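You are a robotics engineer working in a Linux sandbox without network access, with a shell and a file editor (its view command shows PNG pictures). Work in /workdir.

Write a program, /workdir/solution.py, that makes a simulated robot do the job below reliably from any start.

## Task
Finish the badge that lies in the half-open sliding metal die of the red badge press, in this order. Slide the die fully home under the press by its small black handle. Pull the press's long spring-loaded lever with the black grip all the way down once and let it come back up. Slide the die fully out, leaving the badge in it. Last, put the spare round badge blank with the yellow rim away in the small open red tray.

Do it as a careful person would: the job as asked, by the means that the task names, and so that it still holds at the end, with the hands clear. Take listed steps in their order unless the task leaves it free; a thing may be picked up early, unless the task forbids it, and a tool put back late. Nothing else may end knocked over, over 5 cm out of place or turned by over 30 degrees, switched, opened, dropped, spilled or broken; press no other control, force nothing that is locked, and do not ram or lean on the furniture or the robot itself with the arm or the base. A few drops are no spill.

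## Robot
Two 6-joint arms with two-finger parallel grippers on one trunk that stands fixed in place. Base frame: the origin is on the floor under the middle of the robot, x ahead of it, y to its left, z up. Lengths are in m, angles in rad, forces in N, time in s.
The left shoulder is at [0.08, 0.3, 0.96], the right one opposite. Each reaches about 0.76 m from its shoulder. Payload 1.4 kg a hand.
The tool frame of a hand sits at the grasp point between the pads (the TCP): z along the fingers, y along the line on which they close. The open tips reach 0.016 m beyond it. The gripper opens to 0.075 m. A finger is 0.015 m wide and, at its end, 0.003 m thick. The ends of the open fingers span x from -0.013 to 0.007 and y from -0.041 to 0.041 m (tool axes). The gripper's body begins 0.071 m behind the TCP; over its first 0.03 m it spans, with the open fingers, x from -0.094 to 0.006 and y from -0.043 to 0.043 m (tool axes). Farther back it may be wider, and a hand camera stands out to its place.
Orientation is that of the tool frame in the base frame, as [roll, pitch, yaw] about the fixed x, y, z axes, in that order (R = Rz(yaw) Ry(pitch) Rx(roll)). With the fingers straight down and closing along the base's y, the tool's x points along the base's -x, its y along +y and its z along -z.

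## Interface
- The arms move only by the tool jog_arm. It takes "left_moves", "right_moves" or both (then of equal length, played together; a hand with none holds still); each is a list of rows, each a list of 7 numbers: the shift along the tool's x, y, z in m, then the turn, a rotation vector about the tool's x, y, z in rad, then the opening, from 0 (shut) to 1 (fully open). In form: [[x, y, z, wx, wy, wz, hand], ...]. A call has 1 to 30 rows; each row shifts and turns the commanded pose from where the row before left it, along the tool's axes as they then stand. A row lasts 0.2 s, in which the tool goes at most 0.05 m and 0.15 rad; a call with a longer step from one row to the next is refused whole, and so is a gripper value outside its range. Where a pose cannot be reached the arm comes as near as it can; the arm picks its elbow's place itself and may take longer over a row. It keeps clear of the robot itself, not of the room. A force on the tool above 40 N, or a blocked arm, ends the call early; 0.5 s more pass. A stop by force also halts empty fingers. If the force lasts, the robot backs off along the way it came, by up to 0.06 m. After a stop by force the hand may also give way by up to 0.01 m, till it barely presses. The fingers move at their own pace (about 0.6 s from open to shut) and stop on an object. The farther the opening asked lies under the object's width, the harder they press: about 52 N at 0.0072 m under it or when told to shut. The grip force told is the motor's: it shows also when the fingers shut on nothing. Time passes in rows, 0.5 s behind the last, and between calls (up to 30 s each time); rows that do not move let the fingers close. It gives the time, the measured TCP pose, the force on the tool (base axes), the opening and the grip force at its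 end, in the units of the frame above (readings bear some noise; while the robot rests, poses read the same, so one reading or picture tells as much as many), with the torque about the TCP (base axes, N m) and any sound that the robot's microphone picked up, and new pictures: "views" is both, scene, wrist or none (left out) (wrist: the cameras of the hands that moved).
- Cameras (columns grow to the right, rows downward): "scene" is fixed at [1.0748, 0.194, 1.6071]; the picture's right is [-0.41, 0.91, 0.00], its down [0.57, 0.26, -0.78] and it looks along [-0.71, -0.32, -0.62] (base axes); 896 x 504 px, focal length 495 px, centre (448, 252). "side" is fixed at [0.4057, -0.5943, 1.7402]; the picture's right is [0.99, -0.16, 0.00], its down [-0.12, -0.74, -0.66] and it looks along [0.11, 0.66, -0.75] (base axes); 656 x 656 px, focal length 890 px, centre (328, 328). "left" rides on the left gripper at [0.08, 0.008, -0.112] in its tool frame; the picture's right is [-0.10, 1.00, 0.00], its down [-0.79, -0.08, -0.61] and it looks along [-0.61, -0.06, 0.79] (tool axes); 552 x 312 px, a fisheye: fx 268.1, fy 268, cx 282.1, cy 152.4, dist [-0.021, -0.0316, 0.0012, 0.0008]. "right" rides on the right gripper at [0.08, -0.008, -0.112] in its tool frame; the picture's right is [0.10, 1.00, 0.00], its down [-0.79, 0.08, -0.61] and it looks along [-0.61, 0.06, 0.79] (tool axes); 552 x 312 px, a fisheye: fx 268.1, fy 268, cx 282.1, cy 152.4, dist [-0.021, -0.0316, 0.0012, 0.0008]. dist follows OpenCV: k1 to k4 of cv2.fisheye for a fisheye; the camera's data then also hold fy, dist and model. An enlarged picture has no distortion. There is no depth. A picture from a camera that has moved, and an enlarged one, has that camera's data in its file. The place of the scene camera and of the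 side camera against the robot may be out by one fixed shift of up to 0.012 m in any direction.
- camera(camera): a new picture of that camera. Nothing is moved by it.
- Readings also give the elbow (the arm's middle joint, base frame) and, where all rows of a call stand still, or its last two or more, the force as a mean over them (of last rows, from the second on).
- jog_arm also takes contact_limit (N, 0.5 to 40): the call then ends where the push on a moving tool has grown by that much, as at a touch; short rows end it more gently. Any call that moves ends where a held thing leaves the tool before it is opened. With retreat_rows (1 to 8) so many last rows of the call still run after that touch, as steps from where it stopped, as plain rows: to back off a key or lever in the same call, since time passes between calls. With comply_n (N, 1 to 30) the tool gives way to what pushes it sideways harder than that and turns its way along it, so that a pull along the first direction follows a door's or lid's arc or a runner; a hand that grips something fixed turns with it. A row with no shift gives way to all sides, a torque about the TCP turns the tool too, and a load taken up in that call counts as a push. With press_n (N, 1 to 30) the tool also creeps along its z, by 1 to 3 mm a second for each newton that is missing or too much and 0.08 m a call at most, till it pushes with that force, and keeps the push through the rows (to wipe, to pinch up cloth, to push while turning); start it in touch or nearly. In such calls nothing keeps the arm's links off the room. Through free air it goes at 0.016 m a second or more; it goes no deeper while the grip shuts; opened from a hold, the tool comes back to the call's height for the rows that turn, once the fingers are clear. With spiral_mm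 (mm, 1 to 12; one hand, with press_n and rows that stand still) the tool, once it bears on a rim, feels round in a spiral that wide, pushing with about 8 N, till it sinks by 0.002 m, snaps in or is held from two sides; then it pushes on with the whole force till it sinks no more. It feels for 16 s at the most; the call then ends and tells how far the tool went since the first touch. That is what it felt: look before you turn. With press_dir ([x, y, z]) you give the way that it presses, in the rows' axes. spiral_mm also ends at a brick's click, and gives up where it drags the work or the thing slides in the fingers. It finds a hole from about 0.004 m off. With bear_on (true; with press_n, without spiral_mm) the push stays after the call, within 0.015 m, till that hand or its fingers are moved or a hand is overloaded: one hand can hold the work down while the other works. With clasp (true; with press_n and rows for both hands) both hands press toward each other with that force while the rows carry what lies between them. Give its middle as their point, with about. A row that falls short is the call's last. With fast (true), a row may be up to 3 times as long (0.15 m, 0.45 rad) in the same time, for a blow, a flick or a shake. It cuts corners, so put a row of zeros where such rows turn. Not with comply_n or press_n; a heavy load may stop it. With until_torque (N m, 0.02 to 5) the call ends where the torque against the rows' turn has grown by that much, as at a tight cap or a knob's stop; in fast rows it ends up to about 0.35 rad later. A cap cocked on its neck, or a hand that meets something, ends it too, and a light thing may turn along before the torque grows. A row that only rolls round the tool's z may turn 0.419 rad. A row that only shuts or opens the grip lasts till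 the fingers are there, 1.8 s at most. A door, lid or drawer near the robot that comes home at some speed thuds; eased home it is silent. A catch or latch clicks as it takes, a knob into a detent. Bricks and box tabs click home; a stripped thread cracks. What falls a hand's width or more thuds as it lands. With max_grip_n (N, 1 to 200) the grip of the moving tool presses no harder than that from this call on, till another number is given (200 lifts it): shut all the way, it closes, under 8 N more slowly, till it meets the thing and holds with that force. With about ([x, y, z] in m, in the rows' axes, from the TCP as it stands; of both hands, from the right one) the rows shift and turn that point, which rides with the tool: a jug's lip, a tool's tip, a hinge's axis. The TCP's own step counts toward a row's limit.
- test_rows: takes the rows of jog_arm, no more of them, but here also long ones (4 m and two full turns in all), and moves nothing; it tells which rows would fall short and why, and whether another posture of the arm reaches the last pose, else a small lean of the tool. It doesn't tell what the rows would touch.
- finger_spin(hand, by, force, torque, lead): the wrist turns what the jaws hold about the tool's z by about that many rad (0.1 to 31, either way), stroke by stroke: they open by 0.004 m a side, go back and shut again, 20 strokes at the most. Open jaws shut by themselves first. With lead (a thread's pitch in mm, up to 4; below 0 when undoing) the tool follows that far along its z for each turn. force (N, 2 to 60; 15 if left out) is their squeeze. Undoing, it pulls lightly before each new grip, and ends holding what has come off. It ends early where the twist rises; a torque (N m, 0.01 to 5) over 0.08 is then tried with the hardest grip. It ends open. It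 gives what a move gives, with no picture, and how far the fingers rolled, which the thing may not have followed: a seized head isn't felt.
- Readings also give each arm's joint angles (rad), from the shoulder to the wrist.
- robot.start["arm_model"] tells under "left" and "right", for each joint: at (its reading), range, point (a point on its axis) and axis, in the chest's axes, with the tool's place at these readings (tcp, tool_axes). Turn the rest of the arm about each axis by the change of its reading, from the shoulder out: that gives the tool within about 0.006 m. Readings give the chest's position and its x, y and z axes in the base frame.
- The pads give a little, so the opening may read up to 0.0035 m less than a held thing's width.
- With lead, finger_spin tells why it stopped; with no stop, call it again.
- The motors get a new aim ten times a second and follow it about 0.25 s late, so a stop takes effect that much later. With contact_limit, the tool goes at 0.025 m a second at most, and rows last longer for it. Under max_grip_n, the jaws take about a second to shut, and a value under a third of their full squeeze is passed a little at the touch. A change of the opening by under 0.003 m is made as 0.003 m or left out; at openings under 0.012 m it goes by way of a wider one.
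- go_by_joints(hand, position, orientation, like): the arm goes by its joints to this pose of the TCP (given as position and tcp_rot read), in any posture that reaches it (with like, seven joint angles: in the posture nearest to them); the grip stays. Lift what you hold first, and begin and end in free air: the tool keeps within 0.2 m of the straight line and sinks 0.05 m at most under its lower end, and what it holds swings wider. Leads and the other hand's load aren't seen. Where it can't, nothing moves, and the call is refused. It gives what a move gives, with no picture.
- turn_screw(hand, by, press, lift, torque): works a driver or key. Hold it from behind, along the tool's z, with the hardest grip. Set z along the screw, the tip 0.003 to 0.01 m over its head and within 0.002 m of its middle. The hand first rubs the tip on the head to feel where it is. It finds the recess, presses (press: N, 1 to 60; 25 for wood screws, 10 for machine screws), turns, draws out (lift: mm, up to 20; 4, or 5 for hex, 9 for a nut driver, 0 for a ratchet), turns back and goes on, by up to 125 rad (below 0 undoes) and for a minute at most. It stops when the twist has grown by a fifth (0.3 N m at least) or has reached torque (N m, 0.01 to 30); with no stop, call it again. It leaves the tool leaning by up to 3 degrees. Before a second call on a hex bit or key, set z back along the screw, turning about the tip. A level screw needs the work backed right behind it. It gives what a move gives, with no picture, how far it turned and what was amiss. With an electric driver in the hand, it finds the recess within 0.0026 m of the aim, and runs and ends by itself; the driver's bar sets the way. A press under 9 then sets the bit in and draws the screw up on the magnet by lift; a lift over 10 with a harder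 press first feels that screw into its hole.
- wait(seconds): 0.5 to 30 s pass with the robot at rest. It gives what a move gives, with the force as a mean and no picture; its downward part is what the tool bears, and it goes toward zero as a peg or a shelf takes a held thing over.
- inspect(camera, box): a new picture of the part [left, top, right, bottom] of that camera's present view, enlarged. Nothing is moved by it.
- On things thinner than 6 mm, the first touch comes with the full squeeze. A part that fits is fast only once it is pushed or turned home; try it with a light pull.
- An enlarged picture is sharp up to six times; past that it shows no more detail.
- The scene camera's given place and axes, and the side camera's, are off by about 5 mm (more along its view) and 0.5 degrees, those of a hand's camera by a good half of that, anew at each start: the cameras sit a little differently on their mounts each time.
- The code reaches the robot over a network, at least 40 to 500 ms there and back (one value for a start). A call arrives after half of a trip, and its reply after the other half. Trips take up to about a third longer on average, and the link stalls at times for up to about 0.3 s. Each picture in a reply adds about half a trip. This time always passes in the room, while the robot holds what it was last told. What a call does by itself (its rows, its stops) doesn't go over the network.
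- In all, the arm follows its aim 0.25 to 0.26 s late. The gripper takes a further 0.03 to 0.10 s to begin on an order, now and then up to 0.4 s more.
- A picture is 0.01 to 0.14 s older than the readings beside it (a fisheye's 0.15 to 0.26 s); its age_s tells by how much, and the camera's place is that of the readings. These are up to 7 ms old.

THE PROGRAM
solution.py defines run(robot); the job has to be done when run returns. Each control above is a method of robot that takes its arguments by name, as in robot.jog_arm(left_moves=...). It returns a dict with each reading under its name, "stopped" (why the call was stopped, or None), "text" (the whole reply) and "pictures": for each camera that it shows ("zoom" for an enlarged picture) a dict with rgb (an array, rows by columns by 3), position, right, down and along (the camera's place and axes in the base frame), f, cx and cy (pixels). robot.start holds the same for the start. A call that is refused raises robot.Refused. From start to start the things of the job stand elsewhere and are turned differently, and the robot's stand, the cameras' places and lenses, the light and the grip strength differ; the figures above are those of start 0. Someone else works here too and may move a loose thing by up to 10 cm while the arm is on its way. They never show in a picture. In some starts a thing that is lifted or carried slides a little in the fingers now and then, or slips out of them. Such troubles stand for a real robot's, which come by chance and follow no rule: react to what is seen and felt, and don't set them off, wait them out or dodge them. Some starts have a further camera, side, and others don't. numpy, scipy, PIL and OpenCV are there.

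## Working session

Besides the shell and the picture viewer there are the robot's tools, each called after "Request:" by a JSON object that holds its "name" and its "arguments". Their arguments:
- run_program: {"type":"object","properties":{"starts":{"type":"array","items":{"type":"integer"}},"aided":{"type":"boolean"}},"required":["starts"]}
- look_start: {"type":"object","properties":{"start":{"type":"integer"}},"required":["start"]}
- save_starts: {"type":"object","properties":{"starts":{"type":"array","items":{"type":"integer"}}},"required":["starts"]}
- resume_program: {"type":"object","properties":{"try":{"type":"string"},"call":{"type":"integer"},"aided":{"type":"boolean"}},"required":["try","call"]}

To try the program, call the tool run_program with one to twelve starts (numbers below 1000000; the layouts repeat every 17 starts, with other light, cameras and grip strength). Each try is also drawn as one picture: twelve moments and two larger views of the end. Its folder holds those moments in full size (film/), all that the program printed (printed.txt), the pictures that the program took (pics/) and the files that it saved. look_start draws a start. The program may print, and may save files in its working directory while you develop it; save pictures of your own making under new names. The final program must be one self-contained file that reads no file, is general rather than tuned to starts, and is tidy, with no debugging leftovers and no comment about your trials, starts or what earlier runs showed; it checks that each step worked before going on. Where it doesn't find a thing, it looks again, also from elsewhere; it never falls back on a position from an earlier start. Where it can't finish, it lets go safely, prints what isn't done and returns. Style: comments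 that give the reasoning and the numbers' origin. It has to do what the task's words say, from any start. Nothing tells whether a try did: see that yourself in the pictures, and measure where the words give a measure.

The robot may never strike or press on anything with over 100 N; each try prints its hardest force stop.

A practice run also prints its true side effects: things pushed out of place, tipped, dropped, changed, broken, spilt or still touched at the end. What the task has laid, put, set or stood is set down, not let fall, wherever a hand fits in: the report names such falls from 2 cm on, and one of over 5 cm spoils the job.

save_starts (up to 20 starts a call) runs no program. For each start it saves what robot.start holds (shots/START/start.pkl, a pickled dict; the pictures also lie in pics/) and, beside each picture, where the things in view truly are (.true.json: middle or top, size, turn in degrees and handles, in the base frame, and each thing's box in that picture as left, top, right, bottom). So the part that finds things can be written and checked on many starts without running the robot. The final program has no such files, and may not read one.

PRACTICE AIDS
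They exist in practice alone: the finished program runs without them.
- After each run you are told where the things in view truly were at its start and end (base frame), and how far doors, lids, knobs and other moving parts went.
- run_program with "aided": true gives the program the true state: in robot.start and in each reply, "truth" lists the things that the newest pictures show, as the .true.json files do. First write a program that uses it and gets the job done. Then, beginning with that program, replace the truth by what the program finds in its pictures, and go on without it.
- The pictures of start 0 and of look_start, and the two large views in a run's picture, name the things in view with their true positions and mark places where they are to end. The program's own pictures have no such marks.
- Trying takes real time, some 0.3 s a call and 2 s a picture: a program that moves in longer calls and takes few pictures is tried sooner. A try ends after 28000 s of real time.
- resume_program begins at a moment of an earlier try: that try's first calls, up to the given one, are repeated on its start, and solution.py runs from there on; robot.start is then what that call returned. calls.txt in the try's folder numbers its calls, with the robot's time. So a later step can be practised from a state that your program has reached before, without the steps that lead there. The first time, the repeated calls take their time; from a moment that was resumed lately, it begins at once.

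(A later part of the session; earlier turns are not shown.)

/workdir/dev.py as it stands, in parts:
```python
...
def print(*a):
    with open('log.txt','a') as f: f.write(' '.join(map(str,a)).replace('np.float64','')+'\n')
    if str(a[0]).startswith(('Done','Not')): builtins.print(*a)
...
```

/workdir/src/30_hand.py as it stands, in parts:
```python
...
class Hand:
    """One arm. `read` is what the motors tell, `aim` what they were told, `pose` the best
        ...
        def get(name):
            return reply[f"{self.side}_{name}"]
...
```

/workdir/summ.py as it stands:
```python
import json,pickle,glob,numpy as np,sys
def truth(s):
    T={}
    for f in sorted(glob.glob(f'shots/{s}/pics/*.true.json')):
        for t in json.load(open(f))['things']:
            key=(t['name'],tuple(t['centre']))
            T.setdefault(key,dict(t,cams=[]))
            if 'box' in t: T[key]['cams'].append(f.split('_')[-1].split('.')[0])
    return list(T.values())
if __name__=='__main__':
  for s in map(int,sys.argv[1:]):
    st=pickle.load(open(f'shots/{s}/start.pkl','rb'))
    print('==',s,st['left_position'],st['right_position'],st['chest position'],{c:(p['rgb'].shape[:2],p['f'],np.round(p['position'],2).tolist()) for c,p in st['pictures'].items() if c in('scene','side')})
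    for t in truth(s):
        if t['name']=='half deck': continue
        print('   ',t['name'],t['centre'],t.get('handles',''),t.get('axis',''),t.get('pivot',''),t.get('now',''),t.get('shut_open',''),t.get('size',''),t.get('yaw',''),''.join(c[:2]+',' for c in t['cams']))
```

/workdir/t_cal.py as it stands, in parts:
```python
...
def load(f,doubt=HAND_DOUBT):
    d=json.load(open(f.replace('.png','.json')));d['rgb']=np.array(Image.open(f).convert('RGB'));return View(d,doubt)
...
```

```bash
cd /workdir && cat src/40_press.py
```

```text
# ---------------------------------------------------------------- the work at the press
# Poses are in the press frame, for a hand that comes from its +y side.

# Tilted and leant like this, the gripper's wedge stays clear of the ram and the cheeks with the die home.
KNOB_AXES = attitude(np.radians(240), np.radians(40), np.radians(20))
DIE_VIEW = Pose([0.18, 0.06, 0.11], KNOB_AXES)
OVERVIEW = Pose([0.16, 0.14, 0.20], attitude(np.radians(240), np.radians(40)))
WAY_IN = OVERVIEW.shifted([0.06, 0.08, 0.0])
LEVER_SEAT = np.array([-0.010, 0.0, 0.0])   # where the grip's axis crosses the pads (tool frame)


def knob_pose(slide):
    return Pose([KNOB_X + slide, 0, KNOB_TOP - 0.002], KNOB_AXES)


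def lever_pose(swing):
    """The fingers lie along the grip, above and below it, and the wrist rolls with the lever."""
    x, z = unit(PIVOT - lever_grip(swing)), np.array([0.0, -1.0, 0.0])
    axes = np.column_stack([x, np.cross(z, x), z])
    return Pose(lever_grip(swing) - axes @ LEVER_SEAT, axes)


class Press:
    """The hand with the nearer shoulder works the press, from that shoulder's side."""

    def __init__(self, hands, frame):
        self.frame, self.slide = frame, HALF_OPEN
        self.hand = min(hands, key=lambda hand: np.linalg.norm(hand.shoulder - frame.p))
        self.mirror = np.diag([1, np.copysign(1, frame.inv()(self.hand.shoulder)[1]), 1])

    def at(self, pose):
        return self.frame @ Pose(self.mirror @ pose.p, self.mirror @ pose.R @ self.mirror)

    def go(self, *poses, **options):
        done = self.hand.go(*map(self.at, poses), **options)
        if DEBUG: show(self.hand, self.frame, 'go')
        return done

    def approach(self):
        self.go(WAY_IN)
        self.look_from(OVERVIEW)

    def withdraw(self):
        if self.hand.opening == 0:
            self.hand.set_opening(self.hand.width + 0.012)
            self.hand.go(backed(self.hand.pose, 0.08))
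        self.go(WAY_IN)
        self.hand.go_to_rest()

    def look(self, slides=None):
        """Measure the hand and the die against the press's body; False if that can't be made out."""
        view = self.hand.view()
        for slide in slides or [self.slide]:
            fit = self.hand.fit(view, self.frame, lambda more: press_solids(slide + more), [0.008])
            share, count = fit.agreement()
            if DEBUG: save(fit, 'press'); print('  look', round(slide + fit.x[6], 4), fit.x[:6], round(share, 2), count, fit.spread[6:])
            if share > 0.5 and count > 80 and fit.spread[6] < 0.002:
                self.hand.adopt(fit, self.frame)
                self.slide = slide + fit.x[6]
                return True
        return False

    def look_from(self, pose):
        """Look from there, or from a little beside it, with no trust in where the die was."""
        for beside in ([0, 0, 0], [0.03, 0.02, 0.02], [-0.01, 0.05, 0.04]):
            self.go(pose.shifted(beside))
            if self.look([self.slide, *np.linspace(0, DIE_TRAVEL, 5)]):
                return
        raise Unfinished("the hand's camera does not make out the press")

    def slide_die(self, end):
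        """Take the die to that end of its run, and see with the fingers off that it stays there."""
        hand = self.hand
        for _ in range(3):
            hand.opening = 0.042
            self.look_from(DIE_VIEW)
            self.go(backed(knob_pose(self.slide), 0.04))
            self.look()
            hand.settle(self.at(backed(knob_pose(self.slide), 0.03)), 0.003)
            hand.settle(self.at(knob_pose(self.slide)), 0.003)
            if DEBUG: show(hand, self.frame, 'at knob')
            hand.set_opening(0)
            if DEBUG: show(hand, self.frame, 'gripped')
            if self.holds_knob():
                self.push_die(end)
            # Opened only a little, since the tray may stand right in front of the die.
            hand.set_opening(0.030)
            hand.go(backed(hand.pose, 0.045), step=0.012)
            if DEBUG: show(hand, self.frame, 'off')
            self.look_from(DIE_VIEW)
            if abs(self.slide - end) < 0.003:
                return
        raise Unfinished(f"the die stays {1000 * abs(self.slide - end):.0f} mm short of its stop")

    def holds_knob(self):
        # The knob is 15 mm thick; held askew at the fingertips it reads up to 5 mm more.
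        return 0.012 < self.hand.width < 0.024

    def push_die(self, end):
        """Lead the aim past the stop till more lead moves the die no farther, then let the push off."""
        hand, way = self.hand, np.array([np.copysign(1, end - DIE_TRAVEL / 2), 0, 0])
        for lead in np.arange(0.014, 0.12, 0.012):
            before = hand.pose.p
            moved = self.go(pushing(knob_pose(end), lead * way), step=0.008)
            gain = (hand.pose.p - before) @ self.frame.R @ way
            self.slide = np.clip(self.frame.inv()(hand.pose.p)[0] - KNOB_X, 0, DIE_TRAVEL)
            if not moved or not self.holds_knob() or np.linalg.norm(hand.force) > 32:
                break
            if gain < 0.003 and abs(self.slide - end) < (0.002 if self.look() else 0.006):
                break
        # A wound-up arm would jump as the fingers open.
        self.go(pushing(knob_pose(self.slide), 0.002 * way), step=0.008)

    def swing_read(self):
        """The lever's angle by the hand that holds it."""
        arm = self.frame.inv()(self.hand.pose(LEVER_SEAT)) - PIVOT
        return np.arctan2(arm[0], arm[2]) - np.arctan2(LEVER_UP[0], LEVER_UP[2])

    def holds_lever(self):
        return abs(self.hand.width - 2 * GRIP_RADIUS) < 0.005

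    def pull_lever(self):
        """One stroke, down to the stop and back. Only a stroke that fell short is tried again."""
        hand, down = self.hand, False
        for _ in range(3):
            hand.opening = FULL_OPENING
            self.look_from(OVERVIEW)
            self.go(backed(lever_pose(0), 0.12), backed(lever_pose(0), 0.08))
            # The hand's error changes with the posture, and from here the camera sees the grip alone.
            fit = hand.fit(hand.view(), self.frame, lambda: press_solids(self.slide), doubt=(0.01, 0.015))
            if DEBUG: save(fit, 'grip'); print('  grip', fit.x, fit.agreement())
            if fit.agreement()[0] > 0.75 and fit.agreement()[1] > 15:
                hand.adopt(fit, self.frame)
            hand.settle(self.at(backed(lever_pose(0), 0.07)), 0.004)
            hand.settle(self.at(lever_pose(0)), 0.004)
            hand.set_opening(0)
            if DEBUG: show(hand, self.frame, 'gripped')
            if self.holds_lever():
                down = self.stroke()
            hand.set_opening(FULL_OPENING)
            self.go(backed(lever_pose(0), 0.12))
            self.look_from(OVERVIEW)
            if down:
                return
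        raise Unfinished("the lever did not go all the way down")

    def stroke(self):
        """Follow the lever's arc with as much lead as its spring asks for; True if the stop was reached."""
        def led(swing, lead):
            return pushing(lever_pose(swing), lead * turn([0, swing, 0]) @ unit(np.cross([0, 1, 0], LEVER_UP)))

        top, lead, stalls = min(self.swing_read(), 0.03), 0.0, 0
        goals = [*np.linspace(0, LEVER_TRAVEL, 7)[1:], *[LEVER_TRAVEL] * 8]
        for goal in goals:
            before = self.swing_read() - top
            moved = self.go(led(goal, lead), step=0.008)
            swing = self.swing_read() - top
            if DEBUG: print('     swing', round(np.degrees(swing), 1), 'lead', round(lead, 3), np.array(self.hand.reply[self.hand.side + '_ft_torque']) @ self.frame.R, self.hand.reply[self.hand.side + '_joint angles'])
            # The reading is good to 2 degrees, so the stop shows by the lever standing still under more pull.
            stalls = stalls + 1 if swing > LEVER_TRAVEL - np.radians(4) and swing - before < np.radians(0.7) else 0
            if stalls == 2 or not moved or not self.holds_lever() or np.linalg.norm(self.hand.force) > 32:
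                break
            behind = (goal - swing) * np.linalg.norm(LEVER_UP)
            lead = min(lead + (np.clip(behind, 0, 0.02) if goal < LEVER_TRAVEL else 0.015), 0.13)
        down = self.holds_lever() and swing > LEVER_TRAVEL - np.radians(4) and (stalls > 0 or not moved)
        if self.holds_lever():
            # Going back with the lever keeps the spring from flinging it against its upper stop.
            self.go(*[lever_pose(back) for back in np.linspace(min(swing, LEVER_TRAVEL), 0, 7)], step=0.012)
        else:
            self.hand.go(backed(self.hand.pose, 0.12))
        return down
```

```bash
cd /workdir && cat src/50_blank.py src/60_run.py dev.py mk.sh
```

```text
# ---------------------------------------------------------------- putting the blank away

FINGERTIP = np.array([0.006, 0.0, 0.0165])  # the edge of the fingers' ends that is lowest when tilted
PINCH = np.array([0.001, 0.0, 0.0135])      # the middle of the part of the pads that a flat thing touches
PINCH_OPENING = 0.064                       # 10 mm of room on either side of the blank
CARRY_HEIGHT = TRAY_HEIGHT + 0.017          # over the tray's wall by more than the arm sags
REACH = 0.72                                # from a shoulder along the desk, with the tool tilted far


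def pinch_pose(point, axes):
    """The fingertips rest on the plane of the point, with the point between the pads."""
    return Pose([*(point - axes @ PINCH)[:2], point[2] - (axes @ FINGERTIP)[2]], axes)


def least_tilt(distance):
    """Straight down an arm reaches 0.47 m along the desk; farther out the tool has to point forward."""
    return np.radians(np.interp(distance, [0.43, 0.55, 0.61, 0.69], [10, 25, 35, 50]))


class Blank:
    """Takes the blank by its rim and sets it down on the tray's floor."""

    def __init__(self, robot, hands, press):
        self.robot, self.hands, self.press = robot, hands, press
        in_reach = np.any([within(hand.shoulder, REACH) for hand in hands], axis=0)
        on_press = rectangle(-0.10, 0.16, 0.085)(*np.moveaxis(press.frame.inv()(DESK), -1, 0)[:2])
        self.allowed = in_reach & ~on_press
        self.hand = self.blank = self.tray = None

    def put_away(self):
        for _ in range(6):
            self.tray = self.search_tray(self.hands)
            self.blank = search(self.robot, self.hands, lambda views: find_blank(views, self.allowed), "the blank")
            # The hand that did not work the press has the press in front of it rather than under it.
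            self.hand = min(self.hands, key=lambda hand: 0.08 * (hand is self.press.hand) + max(
                self.distance(hand, self.blank), self.distance(hand, self.tray)))
            if self.in_tray(self.blank):
                self.go_look(self.blank, self.choose_axes(self.blank.p, 0.0))
            elif self.pick() and self.place():
                self.go_look(self.tray, self.hand.pose.R)
            done = self.seen_in_tray()
            self.withdraw()
            if done:
                return
        raise Unfinished("the blank would not stay in the fingers or in the tray")

    def search_tray(self, free_hands):
        return search(self.robot, free_hands, lambda views: find_tray(views, self.allowed), "the tray")

    @staticmethod
    def distance(hand, thing):
        return np.linalg.norm((thing.p - hand.shoulder)[:2])

    def in_tray(self, blank):
        """Inside the walls a blank's middle is a radius from them, outside as much the other way."""
        return bool(np.all(np.abs(self.tray.inv()(blank.p)[:2]) < TRAY_HALF - BADGE_RADIUS / 2))

    def clearance(self, pose, avoid_tray):
        points = pose(hand_bulk(PINCH_OPENING))
        bodies = [(self.press.frame, press_solids(self.press.slide))] + avoid_tray * [(self.tray, tray_solids())]
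        return min(solid.distance(frame.inv()(points)) for frame, solids in bodies for solid in solids)

    def choose_axes(self, point, wanted_tilt, avoid_tray=False):
        """Of the attitudes that the arm reaches there, the plainest that keeps 3 cm from the press and tray."""
        out = (point - self.hand.shoulder)[:2]
        least = least_tilt(np.linalg.norm(out))
        options = []
        for swerve in np.radians(np.arange(-90, 91, 15)):
            for tilt in np.radians([0, 10, 20, 25, 30, 35, 40, 45, 50]):
                axes = attitude(np.arctan2(out[1], out[0]) + swerve, tilt)
                pose = pinch_pose(point, axes)
                room = min(self.clearance(backed(pose, by), avoid_tray) for by in (0, 0.04, 0.10))
                cost = (0.5 * abs(swerve) + abs(tilt - max(wanted_tilt, least)) + 3 * max(0, least - tilt)
                        + 60 * max(0, 0.03 - room))
                options.append((cost, room, pose))
        for cost, room, pose in sorted(options, key=lambda option: option[0])[:60]:
            # The camera's corrections and the push on the desk take the aim up to 15 mm farther.
            farther = pose.shifted([*0.015 * unit(out), -0.01])
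            if room > 0.003 and self.hand.reaches(backed(pose, 0.12), backed(pose, 0.05), pose, farther):
                if DEBUG: print('  axes', self.hand.side, 'cost', round(cost, 2), 'room', round(room, 3), 'tilt', np.degrees(np.arccos(-pose.R[2, 2])).round(), 'heading', np.degrees(np.arctan2(-pose.R[1, 0], -pose.R[0, 0])).round())
                return pose.R
        raise Unfinished("the hand cannot get there without knocking against something")

    def sight(self, find, solids, near):
        """Find a thing in the hand's own picture and measure the hand against it; None if it isn't there."""
        # A held blank, with 4 mm to spare, lies about level round the pinch.
        up = 0.007 * self.hand.pose.R[2]
        view = self.hand.view(self.holds() * [cylinder(None, PINCH - up, PINCH + up, BADGE_RADIUS + 0.004)])
        if DEBUG: keep(view, near, self)
        found = find([view], self.allowed & within(near.p, 0.2), [near])
        if found:
            fit = self.hand.fit(view, found, solids, doubt=(0.01, 0.09))
            if DEBUG: save(fit, 'thing'); print('  sight', found.p, np.degrees(rotvec(found.R)[2]).round(), fit.x, np.round(fit.agreement(), 2), 'sd', fit.spread)
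            if fit.agreement()[0] > 0.55:
                self.hand.adopt(fit, found)
                return found
        return None

    def pick(self):
        """Come down on the blank in stages, looking at each, since it may be moved meanwhile."""
        hand = self.hand
        hand.opening = PINCH_OPENING
        # Taken at the tilt that the tray asks for, the blank comes down level there.
        tilt = min(least_tilt(self.distance(hand, self.tray)), np.radians(35))
        for _ in range(4):
            planned = self.blank
            axes = self.choose_axes(planned.p, tilt, avoid_tray=True)
            for back in (0.12, 0.055, 0.025):
                hand.go(backed(pinch_pose(self.blank.p, axes), back))
                if DEBUG: show(hand, Pose(self.blank.p), 'above')
                seen = self.sight(find_blank, blank_solids, self.blank)
                if seen is None:
                    return False
                self.blank = seen
                if np.linalg.norm(seen.p - planned.p) > 0.04:
                    break
            else:
                return self.pinch(pinch_pose(self.blank.p, axes))
            hand.go(backed(pinch_pose(planned.p, axes), 0.12))
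        return False

    def pinch(self, pose):
        hand = self.hand
        hand.settle(pose.shifted(0.012 * UP))
        if DEBUG: show(hand, Pose(pose.p), 'low')
        # The rim is only 6 mm high, so the fingertips go down till they lean lightly on the desk.
        hand.drive([pushing(hand.aim, (pose.p[2] - hand.pose.p[2] - 0.002) * UP)], step=0.006, rest=2)
        for _ in range(3):
            if DEBUG: show(hand, Pose(pose.p), 'touch')
            before = hand.pose.p[2]
            hand.drive([pushing(hand.aim, -0.004 * UP)], rest=2)
            if before - hand.pose.p[2] < 0.001:
                break
        if DEBUG: show(hand, Pose(pose.p), 'touch')
        hand.set_opening(0)
        if DEBUG: show(hand, Pose(pose.p), 'closed')
        if self.holds():
            hand.go(pose.shifted(CARRY_HEIGHT * UP), step=0.012)
        if DEBUG: show(hand, Pose(pose.p), 'lifted')
        return self.holds()

    def holds(self):
        # The pads give, so the opening reads up to 3.5 mm under the blank's 44 mm.
        return self.hand.opening == 0 and 0.038 < self.hand.width < 0.047

    def place(self):
        hand = self.hand
        tilt = np.arccos(-hand.pose.R[2, 2])
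        for _ in range(4):
            planned = self.tray
            axes = self.choose_axes(planned.p + TRAY_FLOOR * UP, tilt)
            ahead = unit([*axes[:2, 2] - axes[:2, 0], 0])
            for short in (0.06, 0.0):
                hand.go(pinch_pose(self.tray.p - short * ahead + CARRY_HEIGHT * UP, axes), step=0.015)
                if DEBUG: show(hand, Pose(self.tray.p), 'carry')
                if not self.holds():
                    return False
                seen = self.sight(find_tray, tray_solids, self.tray)
                self.tray = seen or self.search_tray([other for other in self.hands if other is not hand])
                if seen is None or np.linalg.norm(seen.p - planned.p) > 0.04:
                    break
            else:
                return self.set_down(pinch_pose(self.tray.p + TRAY_FLOOR * UP, axes))
        raise Unfinished("the hand's camera does not make out the tray")

    def set_down(self, pose):
        hand = self.hand
        hand.settle(pose.shifted(0.038 * UP), 0.005)
        # No push here: the tray is light and would be dragged along.
        hand.settle(pose.shifted(0.001 * UP), 0.003, tries=2)
        if DEBUG: show(hand, Pose(pose.p), 'down')
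        hand.set_opening(0.056)
        hand.go(pose.shifted(0.05 * UP), step=0.012)
        return True

    def go_look(self, thing, axes):
        """From 0.11 m up and a little back, the camera sees over the tray's near wall."""
        self.hand.go(backed(pinch_pose(thing.p + 0.06 * UP, axes), 0.06))

    def seen_in_tray(self):
        view = self.hand.view()
        near = self.allowed & within(self.tray.p, 0.15)
        tray, blank = find_tray([view], near), find_blank([view], near)
        if tray is None or blank is None:
            return False
        self.tray = tray
        if DEBUG: print('  in tray', tray.inv()(blank.p))
        return self.in_tray(blank)

    def withdraw(self):
        """A blank that is still held goes back where it lay. Then straight up, and back to rest."""
        hand = self.hand
        if hand is None:
            return
        if self.holds():
            hand.go(pinch_pose(self.blank.p + CARRY_HEIGHT * UP, hand.pose.R))
            self.set_down(pinch_pose(self.blank.p, hand.pose.R))
        hand.go(hand.pose.shifted(max(0, DESK_Z + 0.13 - hand.pose.p[2]) * UP))
        hand.go_to_rest()
# ---------------------------------------------------------------- the job

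def run(robot):
    hands = [Hand(robot, side) for side in ("left", "right")]
    to_do = ["slide the die home", "pull the lever", "slide the die out", "put the blank in the tray"]
    at_work = None
    try:
        at_work = press = Press(hands, search(robot, hands, find_press, "the press"))
        press.approach()
        for step in (lambda: press.slide_die(0.0), press.pull_lever, lambda: press.slide_die(DIE_TRAVEL)):
            step()
            print("Done:", to_do.pop(0))
        press.withdraw()
        at_work = Blank(robot, hands, press)
        at_work.put_away()
        print("Done:", to_do.pop(0))
    except (Unfinished, robot.Refused) as trouble:
        print(f"Not done: {'; '.join(to_do)} ({trouble})")
        if at_work:
            at_work.withdraw()

# ---- development helpers
import pickle
np.set_printoptions(precision=4,suppress=True,linewidth=170)
def draw(fit,k=0,scale=1,x=None):
    v=fit.views[k]; im=np.clip(v.rgb[...,::-1]*(0.6+0.4*(v.usable>0))[...,None],0,255).astype('u1').copy()
    im=cv2.resize(im,None,fx=scale,fy=scale,interpolation=cv2.INTER_CUBIC)
    idx,uv,n,col,off,clear=fit.edges(fit.x if x is None else x,3)[k]
    for p,o,c in zip(uv,off,clear):
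        ok=abs(o)<1.5 and c>0.25
        cv2.circle(im,tuple(((p+0.5)*scale*16-8).astype(int)),14,(0,255,0) if ok else (255,0,255),-1,cv2.LINE_AA,4)
    return im
N=[0]
def save(fit,tag):
    N[0]+=1; cv2.imwrite(f'fit_{N[0]:02d}_{tag}.png',draw(fit))
def true_press(robot):
    T=robot.start['truth']
    lv=[t for t in T if t['name']=='badge press lever'][0]
    u=np.array([-1,1,0])/2**.5
    O=np.array(lv['pivot'])+0.02*u
    return flat_pose(O[0],O[1],0.75,np.radians(135))
def now(reply):
    return {t['name'].split()[-1]:t['now'] for t in reply.get('truth') or [] if t['name'] in('badge die','badge press lever')}
def show(h,F,tag=''):
    print(f'{tag:10s} t',h.reply['t'],'tcp',np.round(F.inv()(h.pose.p)*1000,1),'lag',np.round((h.read.p-h.aim.p)@F.R*1000,1),np.round(np.degrees(rotvec(h.read.R@h.aim.R.T))@F.R,1),'F',np.round(h.force@F.R,1),'w',h.width,h.stopped or '')

import builtins
def print(*a):
    with open('log.txt','a') as f: f.write(' '.join(map(str,a)).replace('np.float64','')+'\n')
    if str(a[0]).startswith(('Done','Not')): builtins.print(*a)
def keep(view,near,job):
    N[0]+=1
    pickle.dump(dict(rgb=view.rgb.astype('u1'),usable=view.usable,p=view.pose.p,R=view.pose.R,f=view.f,centre=view.centre,dist=view.dist,near=(near.p,near.R),press=(job.press.frame.p,job.press.frame.R),tcp=(job.hand.pose.p,job.hand.pose.R)),open(f'view_{N[0]:02d}.pkl','wb'))
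#!/bin/sh
# mk.sh exp  -> library + dev helpers + experiment
cd /workdir; for f in src/*.py; do cat $f; printf '\n\n'; done > solution.py; [ -n "$1" ] && cat dev.py $1 >> solution.py; python3 -m py_compile solution.py
```

```bash
cd /workdir && cat runs/012_start61/log.txt | cut -c1-190 | tail -90; cat t_find.py
```

```text
go         t 70.7 tcp [87.3 17.7 79. ] lag [1.2 0.6 5.2] [-0.7  0.4 -0.1] F [ 2.5  5.6 -0.5] w 0.0418 
  look -0.0003 [ 0.0009 -0.0006  0.0007  0.006  -0.002   0.0057] 0.84 227 [0.0006]
at knob    t 74.0 tcp [63.8  0.4 45.3] lag [1.5 0.2 4.9] [-0.1  0.3 -0.1] F [2.3 5.4 0.9] w 0.0418 
gripped    t 75.6 tcp [66.1 -1.5 44.7] lag [ 3.9 -1.7  4.3] [-1.  -1.1 -0.5] F [2.6 6.6 1.9] w 0.0203 
go         t 78.9 tcp [152.5  -2.2  45.9] lag [-10.5  -2.2   0.9] [-1.9 -0.7 -2.3] F [-3.  -1.5  0.8] w 0.0198 
go         t 80.1 tcp [154.3  -2.   46.1] lag [-20.7  -2.    1.1] [-2.3  0.5 -2.9] F [-7.8 -5.  -0.9] w 0.0195 
  look 0.0852 [-0.0033  0.0008 -0.0018 -0.0041  0.0036 -0.0115] 0.81 224 [0.0008]
go         t 81.8 tcp [149.5  -1.2  44.2] lag [-1.7 -1.2 -0.8] [-2.5 -1.6 -2.2] F [-1.7  2.7 -1.7] w 0.0195 
off        t 85.0 tcp [175.7  20.3  71.8] lag [ 0.2  0.7 -6.1] [ 0.4 -0.4  0.3] F [-2.6 -9.7 -2.4] w 0.0295 
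go         t 86.3 tcp [180.8  57.9 105.4] lag [ 0.8 -2.1 -4.6] [-0.2 -0.9  0.2] F [-1.3 -5.7 -2. ] w 0.0295 
  look 0.0852 [ 0.0032 -0.0009  0.0003 -0.0019 -0.0001  0.0065] 0.89 268 [0.0008]
Done: slide the die out
go         t 89.0 tcp [218.3 216.5 202. ] lag [-1.7 -3.5  2. ] [-0.2  0.8  0.2] F [-0.1 -2.8  1.1] w 0.0295 
   cand [0.504 0.048] 135.0 [0.97, 0.77]
   cand [0.496 0.044] 135.0 [0.98, 0.77]
   cand [ 0.664 -0.412] 173.0 [0.0, 0.43]
   cand [0.504 0.048] -135.0 [0.43, 0.29]
   cand [0.496 0.044] -135.0 [0.43, 0.43]
   cand [ 0.664 -0.412] -98.0 [0.0, 0.3]
found the tray [0.4967 0.0406 0.75  ] 137.8880774286887
   cand [0.304 0.204] 0.0 [0.92, 0.81]
   cand [0.288 0.196] 0.0 [0.9, 0.82]
found the blank [0.3005 0.2021 0.75  ] 0.177207227443008
  axes left cost 0.04 room 0.113 tilt 20.0 heading -24.0
above      t 96.7 tcp [-40.5  16.7 131.2] lag [ 0.4 -1.5  0.9] [-0.2  0.5  0.2] F [ 2.2 -0.3  0.2] w 0.064 
  mount left [-0.0007 -0.0007  0.0021 -0.0007 -0.0022  0.0007] ((0.8765432098765432), 71)
   cand [0.3005 0.2021] 0.0 [1.0]
   cand [0.304 0.196] 0.0 [1.0]
  sight [0.2949 0.2022 0.75  ] 0.0 [-0.0007  0.001  -0.0046  0.0112  0.0379  0.0013] [  1. 112.] sd [0.0036 0.0046 0.0041 0.0364 0.035  0.0866]
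above      t 98.3 tcp [-18.6   8.9  71.7] lag [ 2.  -0.3  2.4] [-0.3 -0.2 -0.2] F [-1.4  2.4  2.8] w 0.064 
   cand [0.2949 0.2022] 0.0 [1.0]
   cand [0.292 0.2  ] 0.0 [1.0]
  sight [0.2926 0.2026 0.75  ] 0.0 [-0.0001  0.0004  0.0001  0.0066  0.0061  0.0008] [  1. 112.] sd [0.0016 0.0021 0.0023 0.0272 0.027  0.089 ]
above      t 99.7 tcp [-8.7  4.9 43.6] lag [ 2.5 -0.1  2.6] [-0.1 -0.2 -0.2] F [-0.3  0.6  1.7] w 0.064 
   cand [0.2926 0.2026] 0.0 [1.0]
   cand [0.292 0.2  ] 0.0 [1.0]
  sight [0.293  0.2025 0.75  ] 0.0 [ 0.0003  0.0002 -0.0009  0.0027 -0.0057  0.0004] [  1. 112.] sd [0.0011 0.0012 0.0015 0.0221 0.0222 0.0896]
low        t 103.2 tcp [-4.4  1.8 18.3] lag [-15.    7.1  27.6] [ 0.  -1.7 -1. ] F [-0.3  2.   1.8] w 0.064 
touch      t 104.0 tcp [-4.4  1.8 18.3] lag [-15.    7.1  47.9] [-0.4 -2.6 -1. ] F [-0.4  0.9  1.8] w 0.064 
touch      t 104.8 tcp [-4.4  1.8 18.3] lag [-15.    7.1  51.9] [-0.5 -2.8 -1. ] F [0.1 1.9 1.9] w 0.064 
closed     t 106.7 tcp [-4.2  2.1 16.8] lag [-14.8   7.4  50.4] [-0.4 -2.7 -1. ] F [-1.   1.   1.1] w 0.0 
lifted     t 106.7 tcp [-4.2  2.1 16.8] lag [-14.8   7.4  50.4] [-0.4 -2.7 -1. ] F [-1.   1.   1.1] w 0.0 
   cand [0.504 0.048] 135.0 [0.97, 0.95]
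   cand [0.492 0.036] 135.0 [0.98, 0.95]
   cand [ 0.664 -0.412] 173.0 [0.0, 0.45]
   cand [0.504 0.048] -135.0 [0.43, 0.48]
   cand [0.492 0.036] -135.0 [0.43, 0.12]
   cand [ 0.664 -0.412] -98.0 [0.0, 0.27]
found the tray [0.4945 0.0374 0.75  ] 138.0818829595506
   cand [0.304 0.204] 0.0 [0.94, 0.82]
   cand [0.288 0.196] 0.0 [0.96, 0.82]
found the blank [0.296 0.2   0.75 ] 0.2098182896679673
  axes left cost 0.13 room 0.101 tilt 10.0 heading -25.0
above      t 116.5 tcp [-40.7  18.  183.3] lag [-20.6   8.7  47.8] [-0.4 -1.9 -0.8] F [3.1 0.  1.9] w 0.064 
   cand [0.296 0.2  ] 0.0 [1.0]
   cand [0.304 0.2  ] 0.0 [1.0]
  sight [0.2968 0.202  0.75  ] 0.0 [-0.0005 -0.0003 -0.0026  0.0171  0.0352 -0.001 ] [  1. 112.] sd [0.0061 0.007  0.0052 0.042  0.0395 0.0873]
above      t 118.1 tcp [-27.2  11.7 123.1] lag [-17.3   7.2  51.6] [-0.6 -2.8 -0.5] F [-1.2 -0.3  2.8] w 0.064 
   cand [0.2968 0.202 ] 0.0 [1.0]
   cand [0.296 0.204] 0.0 [1.0]
  sight [0.2957 0.2024 0.75  ] 0.0 [ 0.0001  0.     -0.001   0.0003 -0.0031  0.0003] [  1. 112.] sd [0.0036 0.0045 0.0037 0.0382 0.0374 0.0884]
above      t 119.5 tcp [-21.5   9.4  93.8] lag [-16.4   7.   51.9] [-0.5 -3.  -0.5] F [-0.9 -0.2  1.8] w 0.064 
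   cand [0.2957 0.2024] 0.0 [1.0]
   cand [0.296 0.204] 0.0 [1.0]
  sight [0.2942 0.2016 0.75  ] 0.0 [-0.0001 -0.0001 -0.     -0.0067  0.0068 -0.0006] [  1. 112.] sd [0.0025 0.0032 0.003  0.0343 0.0339 0.0887]
low        t 123.3 tcp [ 0.8 -0.  10.6] lag [-16.5   8.   48.5] [-0.1 -2.1 -1. ] F [1.3 0.9 0.6] w 0.064 
touch      t 124.9 tcp [ 3.5 -1.4  1. ] lag [-13.8   6.6  51.5] [-0.5 -2.8 -0.9] F [-0.8 -0.7  2.4] w 0.064 
touch      t 126.1 tcp [ 4.  -1.4 -1.7] lag [-13.3   6.6  52.8] [-0.5 -2.8 -0.9] F [-1.7  0.1  3. ] w 0.064 
touch      t 127.3 tcp [ 4.  -1.  -2.2] lag [-13.3   7.   56.3] [-0.5 -2.9 -0.9] F [-2.5  0.4  7.5] w 0.064 
closed     t 128.9 tcp [ 4.5 -1.7 -2.2] lag [-12.8   6.3  56.3] [-0.3 -2.8 -1. ] F [-2.1  1.8  9.5] w 0.0425 
lifted     t 131.5 tcp [-20.8   8.9  92.7] lag [-20.8   8.9  45.7] [-0.3 -1.8 -0.5] F [ 1.7  0.6 -2. ] w 0.042 
  axes left cost 0.04 room 0.05 tilt 20.0 heading -32.0
carry      t 136.8 tcp [-74.3  41.4 121.6] lag [-20.5   7.3  57.1] [-0.7 -2.6 -0.3] F [-3.5  2.6 -0.3] w 0.042 
   cand [0.4945 0.0374] 138.0 [0.89]
   cand [0.496 0.044] 142.0 [0.89]
   cand [0.496 0.044] -128.0 [0.76]
  sight [0.496  0.0398 0.75  ] 139.0 [ 0.0002  0.0008 -0.0023 -0.0023 -0.0087 -0.0071] [ 0.89 31.  ] sd [0.006  0.0049 0.0035 0.0395 0.0508 0.0264]
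carry      t 139.1 tcp [-24.4   8.2 124.8] lag [-21.3   6.3  60.2] [-0.5 -2.7 -0.6] F [-8.5  5.2 -1.6] w 0.042 
   cand [0.496  0.0398] 139.0 [0.9]
   cand [0.508 0.032] 135.0 [0.97]
   cand [0.448 0.084] 135.0 [0.2]
   cand [0.508 0.032] -135.0 [0.71]
   cand [0.448 0.084] -135.0 [0.0]
  sight [0.497  0.0378 0.75  ] 138.0 [-0.0006  0.     -0.0007  0.0042  0.0005 -0.008 ] [ 0.97 29.  ] sd [0.0093 0.0069 0.0023 0.0629 0.0359 0.0108]
down       t 145.2 tcp [ 5.7 -2.1  3.2] lag [-9.3  1.8 69.4] [-0.3 -3.8 -0.8] F [ 4.  -2.5  3.6] w 0.042 
   cand [0.504 0.032] 135.0 [0.78]
   cand [0.504 0.032] -135.0 [0.52]
   cand [0.5   0.036] 0.0 [1.0]
  in tray [0.0031 0.0017 0.    ]
Done: put the blank in the tray
import glob,sys,pickle,time
exec(''.join(open(f).read() for f in sorted(glob.glob('src/[012]*.py'))))
import summ
np.set_printoptions(precision=3,suppress=True,linewidth=160)
DEBUG=len(sys.argv)>1 and sys.argv[1]=='v'
S=[int(a) for a in sys.argv[2:]] or sorted(int(d.split('/')[1]) for d in glob.glob('shots/*'))
for s in S:
    st=pickle.load(open(f'shots/{s}/start.pkl','rb'));T=summ.truth(s)
    ram=[t for t in T if t['name']=='press ram'][0]['centre'];tin=[t for t in T if t['name']=='badge tin'][0]
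    bl=[t for t in T if t['name']=='badge blank' and t['yaw']!=-45][0]['centre']
    F=flat_pose(*ram[:2],.75,np.radians(135));A=(within(np.array([.08,.3]),.72)|within(np.array([.08,-.3]),.72))&~rectangle(-0.10,0.16,0.085)(*np.moveaxis(F.inv()(DESK),-1,0)[:2])
    out=[];t0=time.time()
    for cams in (('scene','side'),('scene',),('side',)):
        if not all(c in st['pictures'] for c in cams): out.append('no side');continue
        V=[View(st['pictures'][c]) for c in cams]
        P=find_press(V);tr=find_tray(V,A);b=find_blank(V,A)
        e=lambda P,c:'--' if P is None else f'{np.linalg.norm(P.p[:2]-c[:2])*1000:.0f}'
        y=lambda P,a,m:'--' if P is None else f'{(np.degrees(rotvec(P.R)[2])-a+m/2)%m-m/2:.0f}'
        out.append(f"P {e(P,ram):>2}/{y(P,135,360):>2} T {e(tr,tin['centre']):>2}/{y(tr,tin['yaw'],180):>2} B {e(b,bl):>2}")
    print(s,' | '.join(out),f'{time.time()-t0:.0f}s',flush=True)
```

```bash
cd /workdir && ls runs/012_start61/ | head -50; sed -n 60,90p runs/012_start61/calls.txt | cut -c1-420
```

```text
calls.txt
film
film.png
fit_01_press.png
fit_02_press.png
fit_03_press.png
fit_04_press.png
fit_05_press.png
fit_06_press.png
fit_07_grip.png
fit_08_press.png
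fit_09_press.png
fit_10_press.png
fit_11_press.png
fit_12_press.png
fit_14_thing.png
fit_16_thing.png
fit_18_thing.png
fit_20_thing.png
fit_22_thing.png
fit_24_thing.png
fit_26_thing.png
fit_28_thing.png
log.txt
pics
printed.txt
solution.py
view_13.pkl
view_15.pkl
view_17.pkl
view_19.pkl
view_21.pkl
view_23.pkl
view_25.pkl
view_27.pkl
60 91.5 s camera
61 91.6 s camera
62 92.6 s camera
63 92.7 s camera
64 94.5 s test_rows
65 96.7 s jog_arm
66 96.7 s camera
67 98.3 s jog_arm
68 98.4 s camera
69 99.7 s jog_arm
70 99.8 s camera
71 100.9 s jog_arm
72 101.7 s jog_arm
73 102.4 s jog_arm
74 103.2 s jog_arm
75 104.0 s jog_arm
76 104.8 s jog_arm
77 106.7 s jog_arm
78 106.8 s camera
79 109.2 s jog_arm
80 111.2 s jog_arm
81 111.2 s camera
82 111.3 s camera
83 112.3 s camera
84 112.4 s camera
85 114.2 s test_rows
86 114.2 s test_rows
87 114.3 s test_rows
88 116.5 s jog_arm
89 116.5 s camera
90 118.1 s jog_arm
```

```bash
cd /workdir && nproc && (for i in 0 1 2 3; do python3 t_find.py q $(seq $i 4 50) > /tmp/f_$i.txt 2>&1 & done; wait; cat /tmp/f_?.txt | sort -n)
```

```text
2
0 P  4/ 0 T  5/-1 B  3 | P  3/ 0 T  6/-1 B  2 | P  5/ 0 T 12/-0 B  8 19s
1 P  6/-0 T  3/ 0 B  4 | P  5/-0 T  4/ 0 B  4 | P  6/-0 T 10/ 1 B  8 19s
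2 P  4/ 0 T  8/ 0 B  5 | P  4/ 0 T  8/ 0 B  2 | P  6/ 1 T 244/84 B 12 19s
3 P  4/ 0 T 26/ 0 B  7 | P 20/ 0 T 40/ 0 B 28 | P  4/-0 T 12/ 1 B  7 20s
4 P  4/ 0 T 17/-1 B 12 | P  4/ 0 T 16/-2 B  8 | P --/-- T 22/-1 B 12 20s
5 P  8/ 0 T  8/-0 B 13 | P 12/-0 T 14/-0 B 17 | P  7/ 0 T  6/ 0 B  4 19s
6 P  3/ 0 T 18/-0 B 12 | P  6/ 0 T 21/-0 B 22 | P  6/ 0 T 15/-0 B  9 19s
7 P  7/ 0 T  1/ 0 B  5 | P 11/-0 T  1/ 0 B 10 | P  5/-0 T --/-- B  4 19s
8 P 12/ 0 T 14/-1 B 13 | P  9/ 0 T 14/-1 B 13 | P 18/ 0 T --/-- B 14 19s
9 P  5/ 0 T 11/-1 B  8 | P 15/ 1 T 11/-0 B  8 | P  5/ 0 T 16/-1 B 11 19s
10 P  0/ 0 T 10/-0 B  8 | P  2/ 0 T  9/-0 B  4 | P  5/-0 T 18/-0 B  8 18s
11 P  3/-0 T  7/ 0 B  1 | P  4/-0 T  1/ 0 B  2 | P  3/-0 T  8/ 0 B  2 20s
12 P 16/-0 T 20/-0 B 17 | P 27/-0 T 21/-0 B 30 | P  7/-0 T 17/-0 B 12 17s
13 P  8/ 0 T 10/-0 B  8 | P  7/ 0 T 14/-0 B -- | P  9/ 0 T 12/-1 B  8 18s
14 P  4/-0 T  5/ 0 B  4 | P  4/-0 T  9/ 1 B  4 | P  4/-0 T  3/ 0 B  4 19s
15 P  5/ 0 T 11/ 0 B  3 | P  9/ 0 T  4/ 1 B  5 | P  6/ 0 T 17/-1 B 12 19s
16 P  7/ 0 T  9/-0 B  8 | P 15/ 0 T 16/-1 B 13 | P  3/ 0 T  4/ 0 B  3 19s
17 P  4/-0 T 11/-1 B 29 | P 10/ 0 T 25/-1 B 29 | P  4/-0 T  9/-1 B  4 18s
18 P  5/-0 T  9/ 0 B  4 | P  7/-0 T 10/ 1 B  5 | P  4/-0 T 10/ 0 B  4 18s
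19 P  4/-0 T 10/-0 B  5 | P  5/-0 T 10/-0 B  4 | P  3/ 0 T --/-- B  6 18s
20 P  5/ 0 T  7/ 0 B  6 | P  5/ 0 T  3/ 1 B  6 | P  6/ 0 T 11/-1 B  6 18s
21 P  7/-0 T 16/-1 B  7 | P  9/-0 T  4/-1 B  4 | P 11/ 0 T 22/-1 B 16 19s
22 P  6/-0 T 12/-0 B  6 | P  7/-0 T  9/ 0 B  6 | P 17/-0 T 37/-0 B -- 19s
23 P  5/ 0 T 12/-1 B  2 | P --/-- T 19/-1 B 18 | P  7/ 0 T  5/-0 B  6 19s
24 P  6/-0 T 11/ 0 B  9 | P  4/-0 T 13/ 1 B 10 | P 12/-0 T 26/ 0 B 18 19s
25 P  5/ 0 T  6/-0 B  8 | P 12/ 0 T 21/-0 B 21 | P  6/-0 T  6/-0 B  8 19s
26 P  6/-0 T 18/ 0 B 11 | P 12/ 0 T --/-- B 11 | P  8/-0 T 18/ 0 B -- 19s
27 P  3/-0 T 18/-1 B  4 | P  4/-0 T 16/-0 B 14 | P  1/-0 T --/-- B  1 19s
28 P 10/-0 T 24/ 0 B 17 | P 14/-0 T 25/-0 B 17 | P  8/-0 T 22/ 1 B -- 19s
29 P  7/ 0 T  5/ 1 B  4 | P  4/-0 T  7/ 2 B 14 | P 10/ 0 T  6/ 1 B  4 19s
30 P 10/ 0 T 13/ 0 B 17 | P  9/ 0 T 13/ 0 B 19 | P 13/-0 T --/-- B 12 19s
31 P  6/-0 T  5/ 0 B 11 | P 11/ 0 T 11/ 1 B 19 | P  8/-0 T  8/ 0 B  5 20s
32 P  5/ 0 T  5/ 0 B  4 | P  8/ 0 T 14/-0 B  8 | P  4/-0 T 10/ 0 B  8 19s
33 P  6/ 0 T 14/-1 B  8 | P 10/ 0 T 24/-1 B 14 | P  8/ 0 T  8/-0 B  7 19s
34 P  5/-0 T  3/ 0 B  8 | P  7/ 0 T 12/-0 B 12 | P  5/-0 T  2/-0 B  4 19s
35 P  5/-0 T  7/ 0 B  9 | P  7/-0 T  7/ 0 B 12 | P  5/-0 T 12/ 1 B  5 19s
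36 P  4/-0 T  3/ 0 B  0 | P  2/-0 T  9/ 1 B  6 | P  9/-0 T 12/-0 B 10 19s
37 P  3/ 0 T  6/ 1 B  7 | P  7/ 1 T  5/ 1 B  3 | P  5/ 0 T 14/ 1 B 10 19s
38 P  8/-0 T  4/-1 B  3 | P 10/-0 T  9/-1 B  5 | P  7/-0 T 14/-1 B  9 19s
39 P  7/-0 T 15/ 0 B 10 | P  9/-0 T 18/-0 B 12 | P  7/-0 T 14/ 0 B 11 20s
40 P  7/ 0 T 11/-1 B 11 | P  5/ 0 T 14/-1 B 12 | P  7/-0 T  8/-2 B  5 21s
41 P  3/ 0 T 10/-0 B  3 | P  5/ 0 T 14/ 0 B  9 | P 11/ 0 T  8/-0 B 10 20s
42 P  5/ 0 T 12/-0 B  7 | P 11/ 0 T  9/-1 B 12 | P  1/ 0 T  6/-0 B  3 21s
43 P  8/-0 T 11/-1 B 13 | P  9/-0 T 15/-1 B 14 | P  7/-0 T  8/-1 B 11 20s
44 P  4/ 0 T 11/-0 B  3 | P  5/-0 T 11/-0 B  3 | P  6/ 0 T --/-- B  2 21s
45 P  7/ 0 T  8/ 1 B  9 | P 14/ 0 T  6/ 1 B 12 | P  3/-0 T 12/ 0 B  5 21s
46 P  1/-0 T  8/-0 B  6 | P  3/-1 T  4/-1 B  9 | P  3/ 0 T 12/ 1 B  7 21s
47 P 11/-0 T 15/-1 B 12 | P  8/-0 T 15/-1 B 12 | P 13/-0 T --/-- B  9 20s
48 P  6/-0 T 17/ 0 B 14 | P  7/ 0 T 15/ 0 B 16 | P  5/-0 T 15/ 0 B 10 16s
49 P  4/-0 T 17/ 0 B 13 | P  7/ 0 T 14/ 0 B 11 | P  5/-0 T 22/-0 B 15 16s
50 P  9/ 0 T  4/-0 B  7 | P  2/ 0 T  2/ 1 B  4 | P 19/-0 T 14/-1 B -- 15s
```

```bash
cd /workdir && cat > exp.py <<'EOF'
def run(robot):
    h = Hand.__new__(Hand)
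    print(robot.start['text'][:1500])
    # rows as tool-frame steps straight down
    def R(rep): return Rotation.from_euler('xyz', rep['left_tcp_rot']).as_matrix()
    rep = robot.wait(seconds=0.5)
    print(rep['text'])
    for k in range(8):
        d = R(rep).T @ np.array([0.003, -0.001, -0.006])
        rows = [[*d.tolist(), 0, 0, 0, 0.853], [0, 0, 0, 0, 0, 0, 0.853]]
        print('TEST', robot.test_rows(left_moves=rows)['text'])
        rep = robot.jog_arm(left_moves=rows)
        print(rep['text'])
        print({k: v for k, v in rep.items() if k not in ('text', 'pictures', 'truth') and not k.startswith('right')})
    print(robot.start.get('arm_model'))
EOF
./mk.sh exp.py; python3 - <<'EOF'
import pickle
st=pickle.load(open('/workdir/shots/0/start.pkl','rb'))
import pprint; pprint.pprint(st['arm_model']['left'],width=170,compact=True)
EOF
```

```text
{'at': [-0.00803, 0.46583, 0.0, 1.62892, 1.04423, 1.56364, -0.00541],
 'axis': [[0.0, 0.0, -1.0], [-0.0081, 1.0, 0.0], [0.0, 0.0, 0.0], [-0.0081, 1.0, 0.0], [-0.0081, 1.0, 0.0], [1.0, 0.0081, 0.0026], [-0.0026, 0.0071, 1.0]],
 'point': [[0.06, 0.3, -0.0409], [0.08, 0.3001, 0.0], [0.08, 0.3001, 0.0], [0.1986, 0.3011, 0.2359], [0.4407, 0.3031, 0.1653], [0.4804, 0.3034, 0.0914],
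           [0.441, 0.3028, 0.056]],
 'range': [[-2.58309, 3.01942], [-1.53589, 2.05949], [0.0, 0.0], [0.03491, 3.05433], [-1.53589, 1.53589], [0.03491, 3.10669], [-2.05949, 2.05949]],
 'slides': [False, False, False, False, False, False, False],
 'tcp': [0.3973, 0.3018, -0.0752],
 'tool_axes': [[-1.0, -0.0026, -0.0026], [-0.0026, 1.0, -0.0071], [0.0026, -0.0071, -1.0]]}
```

Request:
{"name": "resume_program", "arguments": {"try": "012_start61", "call": 70, "aided": true}}

```text
start 61: the program ran to its end; ended at 108 s after 17 calls; force stops 0; side effects: none; picture: runs/013_start61/film.png
truly, at the start (base frame, m): badge die middle [0.622, -0.141, 0.773], slid to 0.05 (shut 0.0, open 0.085); badge press lever middle [0.624, -0.144, 1.045], turned to -0.0 degrees (shut 0.0, open 60.0); badge blank middle [0.296, 0.206, 0.753], turned -131.0 degrees; badge tin middle [0.498, 0.051, 0.765], turned 138.0 degrees; badge blank middle [0.61, 0.369, 0.753], turned -45.0 degrees; badge blank middle [0.626, -0.145, 0.784], turned -45.0 degrees; press ram middle [0.661, -0.18, 0.828], slid to 0.0 (shut -0.001, open 0.022); half deck middle [0.673, 0.178, 0.756], turned -139.0 degrees; half deck middle [0.779, 0.284, 0.756], turned -131.0 degrees; night drawer middle [0.553, 0.182, 0.489], slid to 0.0 (shut 0.0, open 0.27)
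truly, at the end (base frame, m): badge die middle [0.597, -0.116, 0.773], slid to 0.085 (shut 0.0, open 0.085); badge press lever middle [0.624, -0.144, 1.045], turned to -0.0 degrees (shut 0.0, open 60.0); badge blank middle [0.296, 0.206, 0.753], turned -131.0 degrees; badge tin middle [0.498, 0.051, 0.765], turned 138.0 degrees; badge blank middle [0.601, -0.12, 0.784], turned -45.0 degrees; press ram middle [0.661, -0.18, 0.828], slid to 0.0 (shut -0.001, open 0.022); badge blank middle [0.61, 0.369, 0.753], turned -45.0 degrees; half deck middle [0.673, 0.178, 0.756], turned -139.0 degrees; night drawer middle [0.553, 0.182, 0.489], slid to 0.0 (shut 0.0, open 0.27)
truly, parts that move: badge die slides from 0 (shut) to 85 (open) mm: 50 at the start, -0 to 85 on the way, 85 at the end; badge press lever turns from 0 (shut) to 60 (open) degrees: -0 at the start, -0 to 57.4 on the way, -0 at the end; press ram slides from -1 (shut) to 22 (open) mm: 0 at the start, 0 to 19.1 on the way, 0 at the end; night drawer slides from 0 (shut) to 270 (open) mm: 0 at the start, 0 to 0 on the way, 0 at the end; card shuffler run button slides from 0 (shut) to 3 (open) mm: -0 at the start, -0 to -0 on the way, -0 at the end; shuffler drawer slides from 0 (shut) to 105 (open) mm: 0 at the start, 0 to 0 on the way, 0 at the end; card shuffler battery cover turns from 0 (shut) to 110 (open) degrees: -0 at the start, -0 to -0 on the way, -0 at the end
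```

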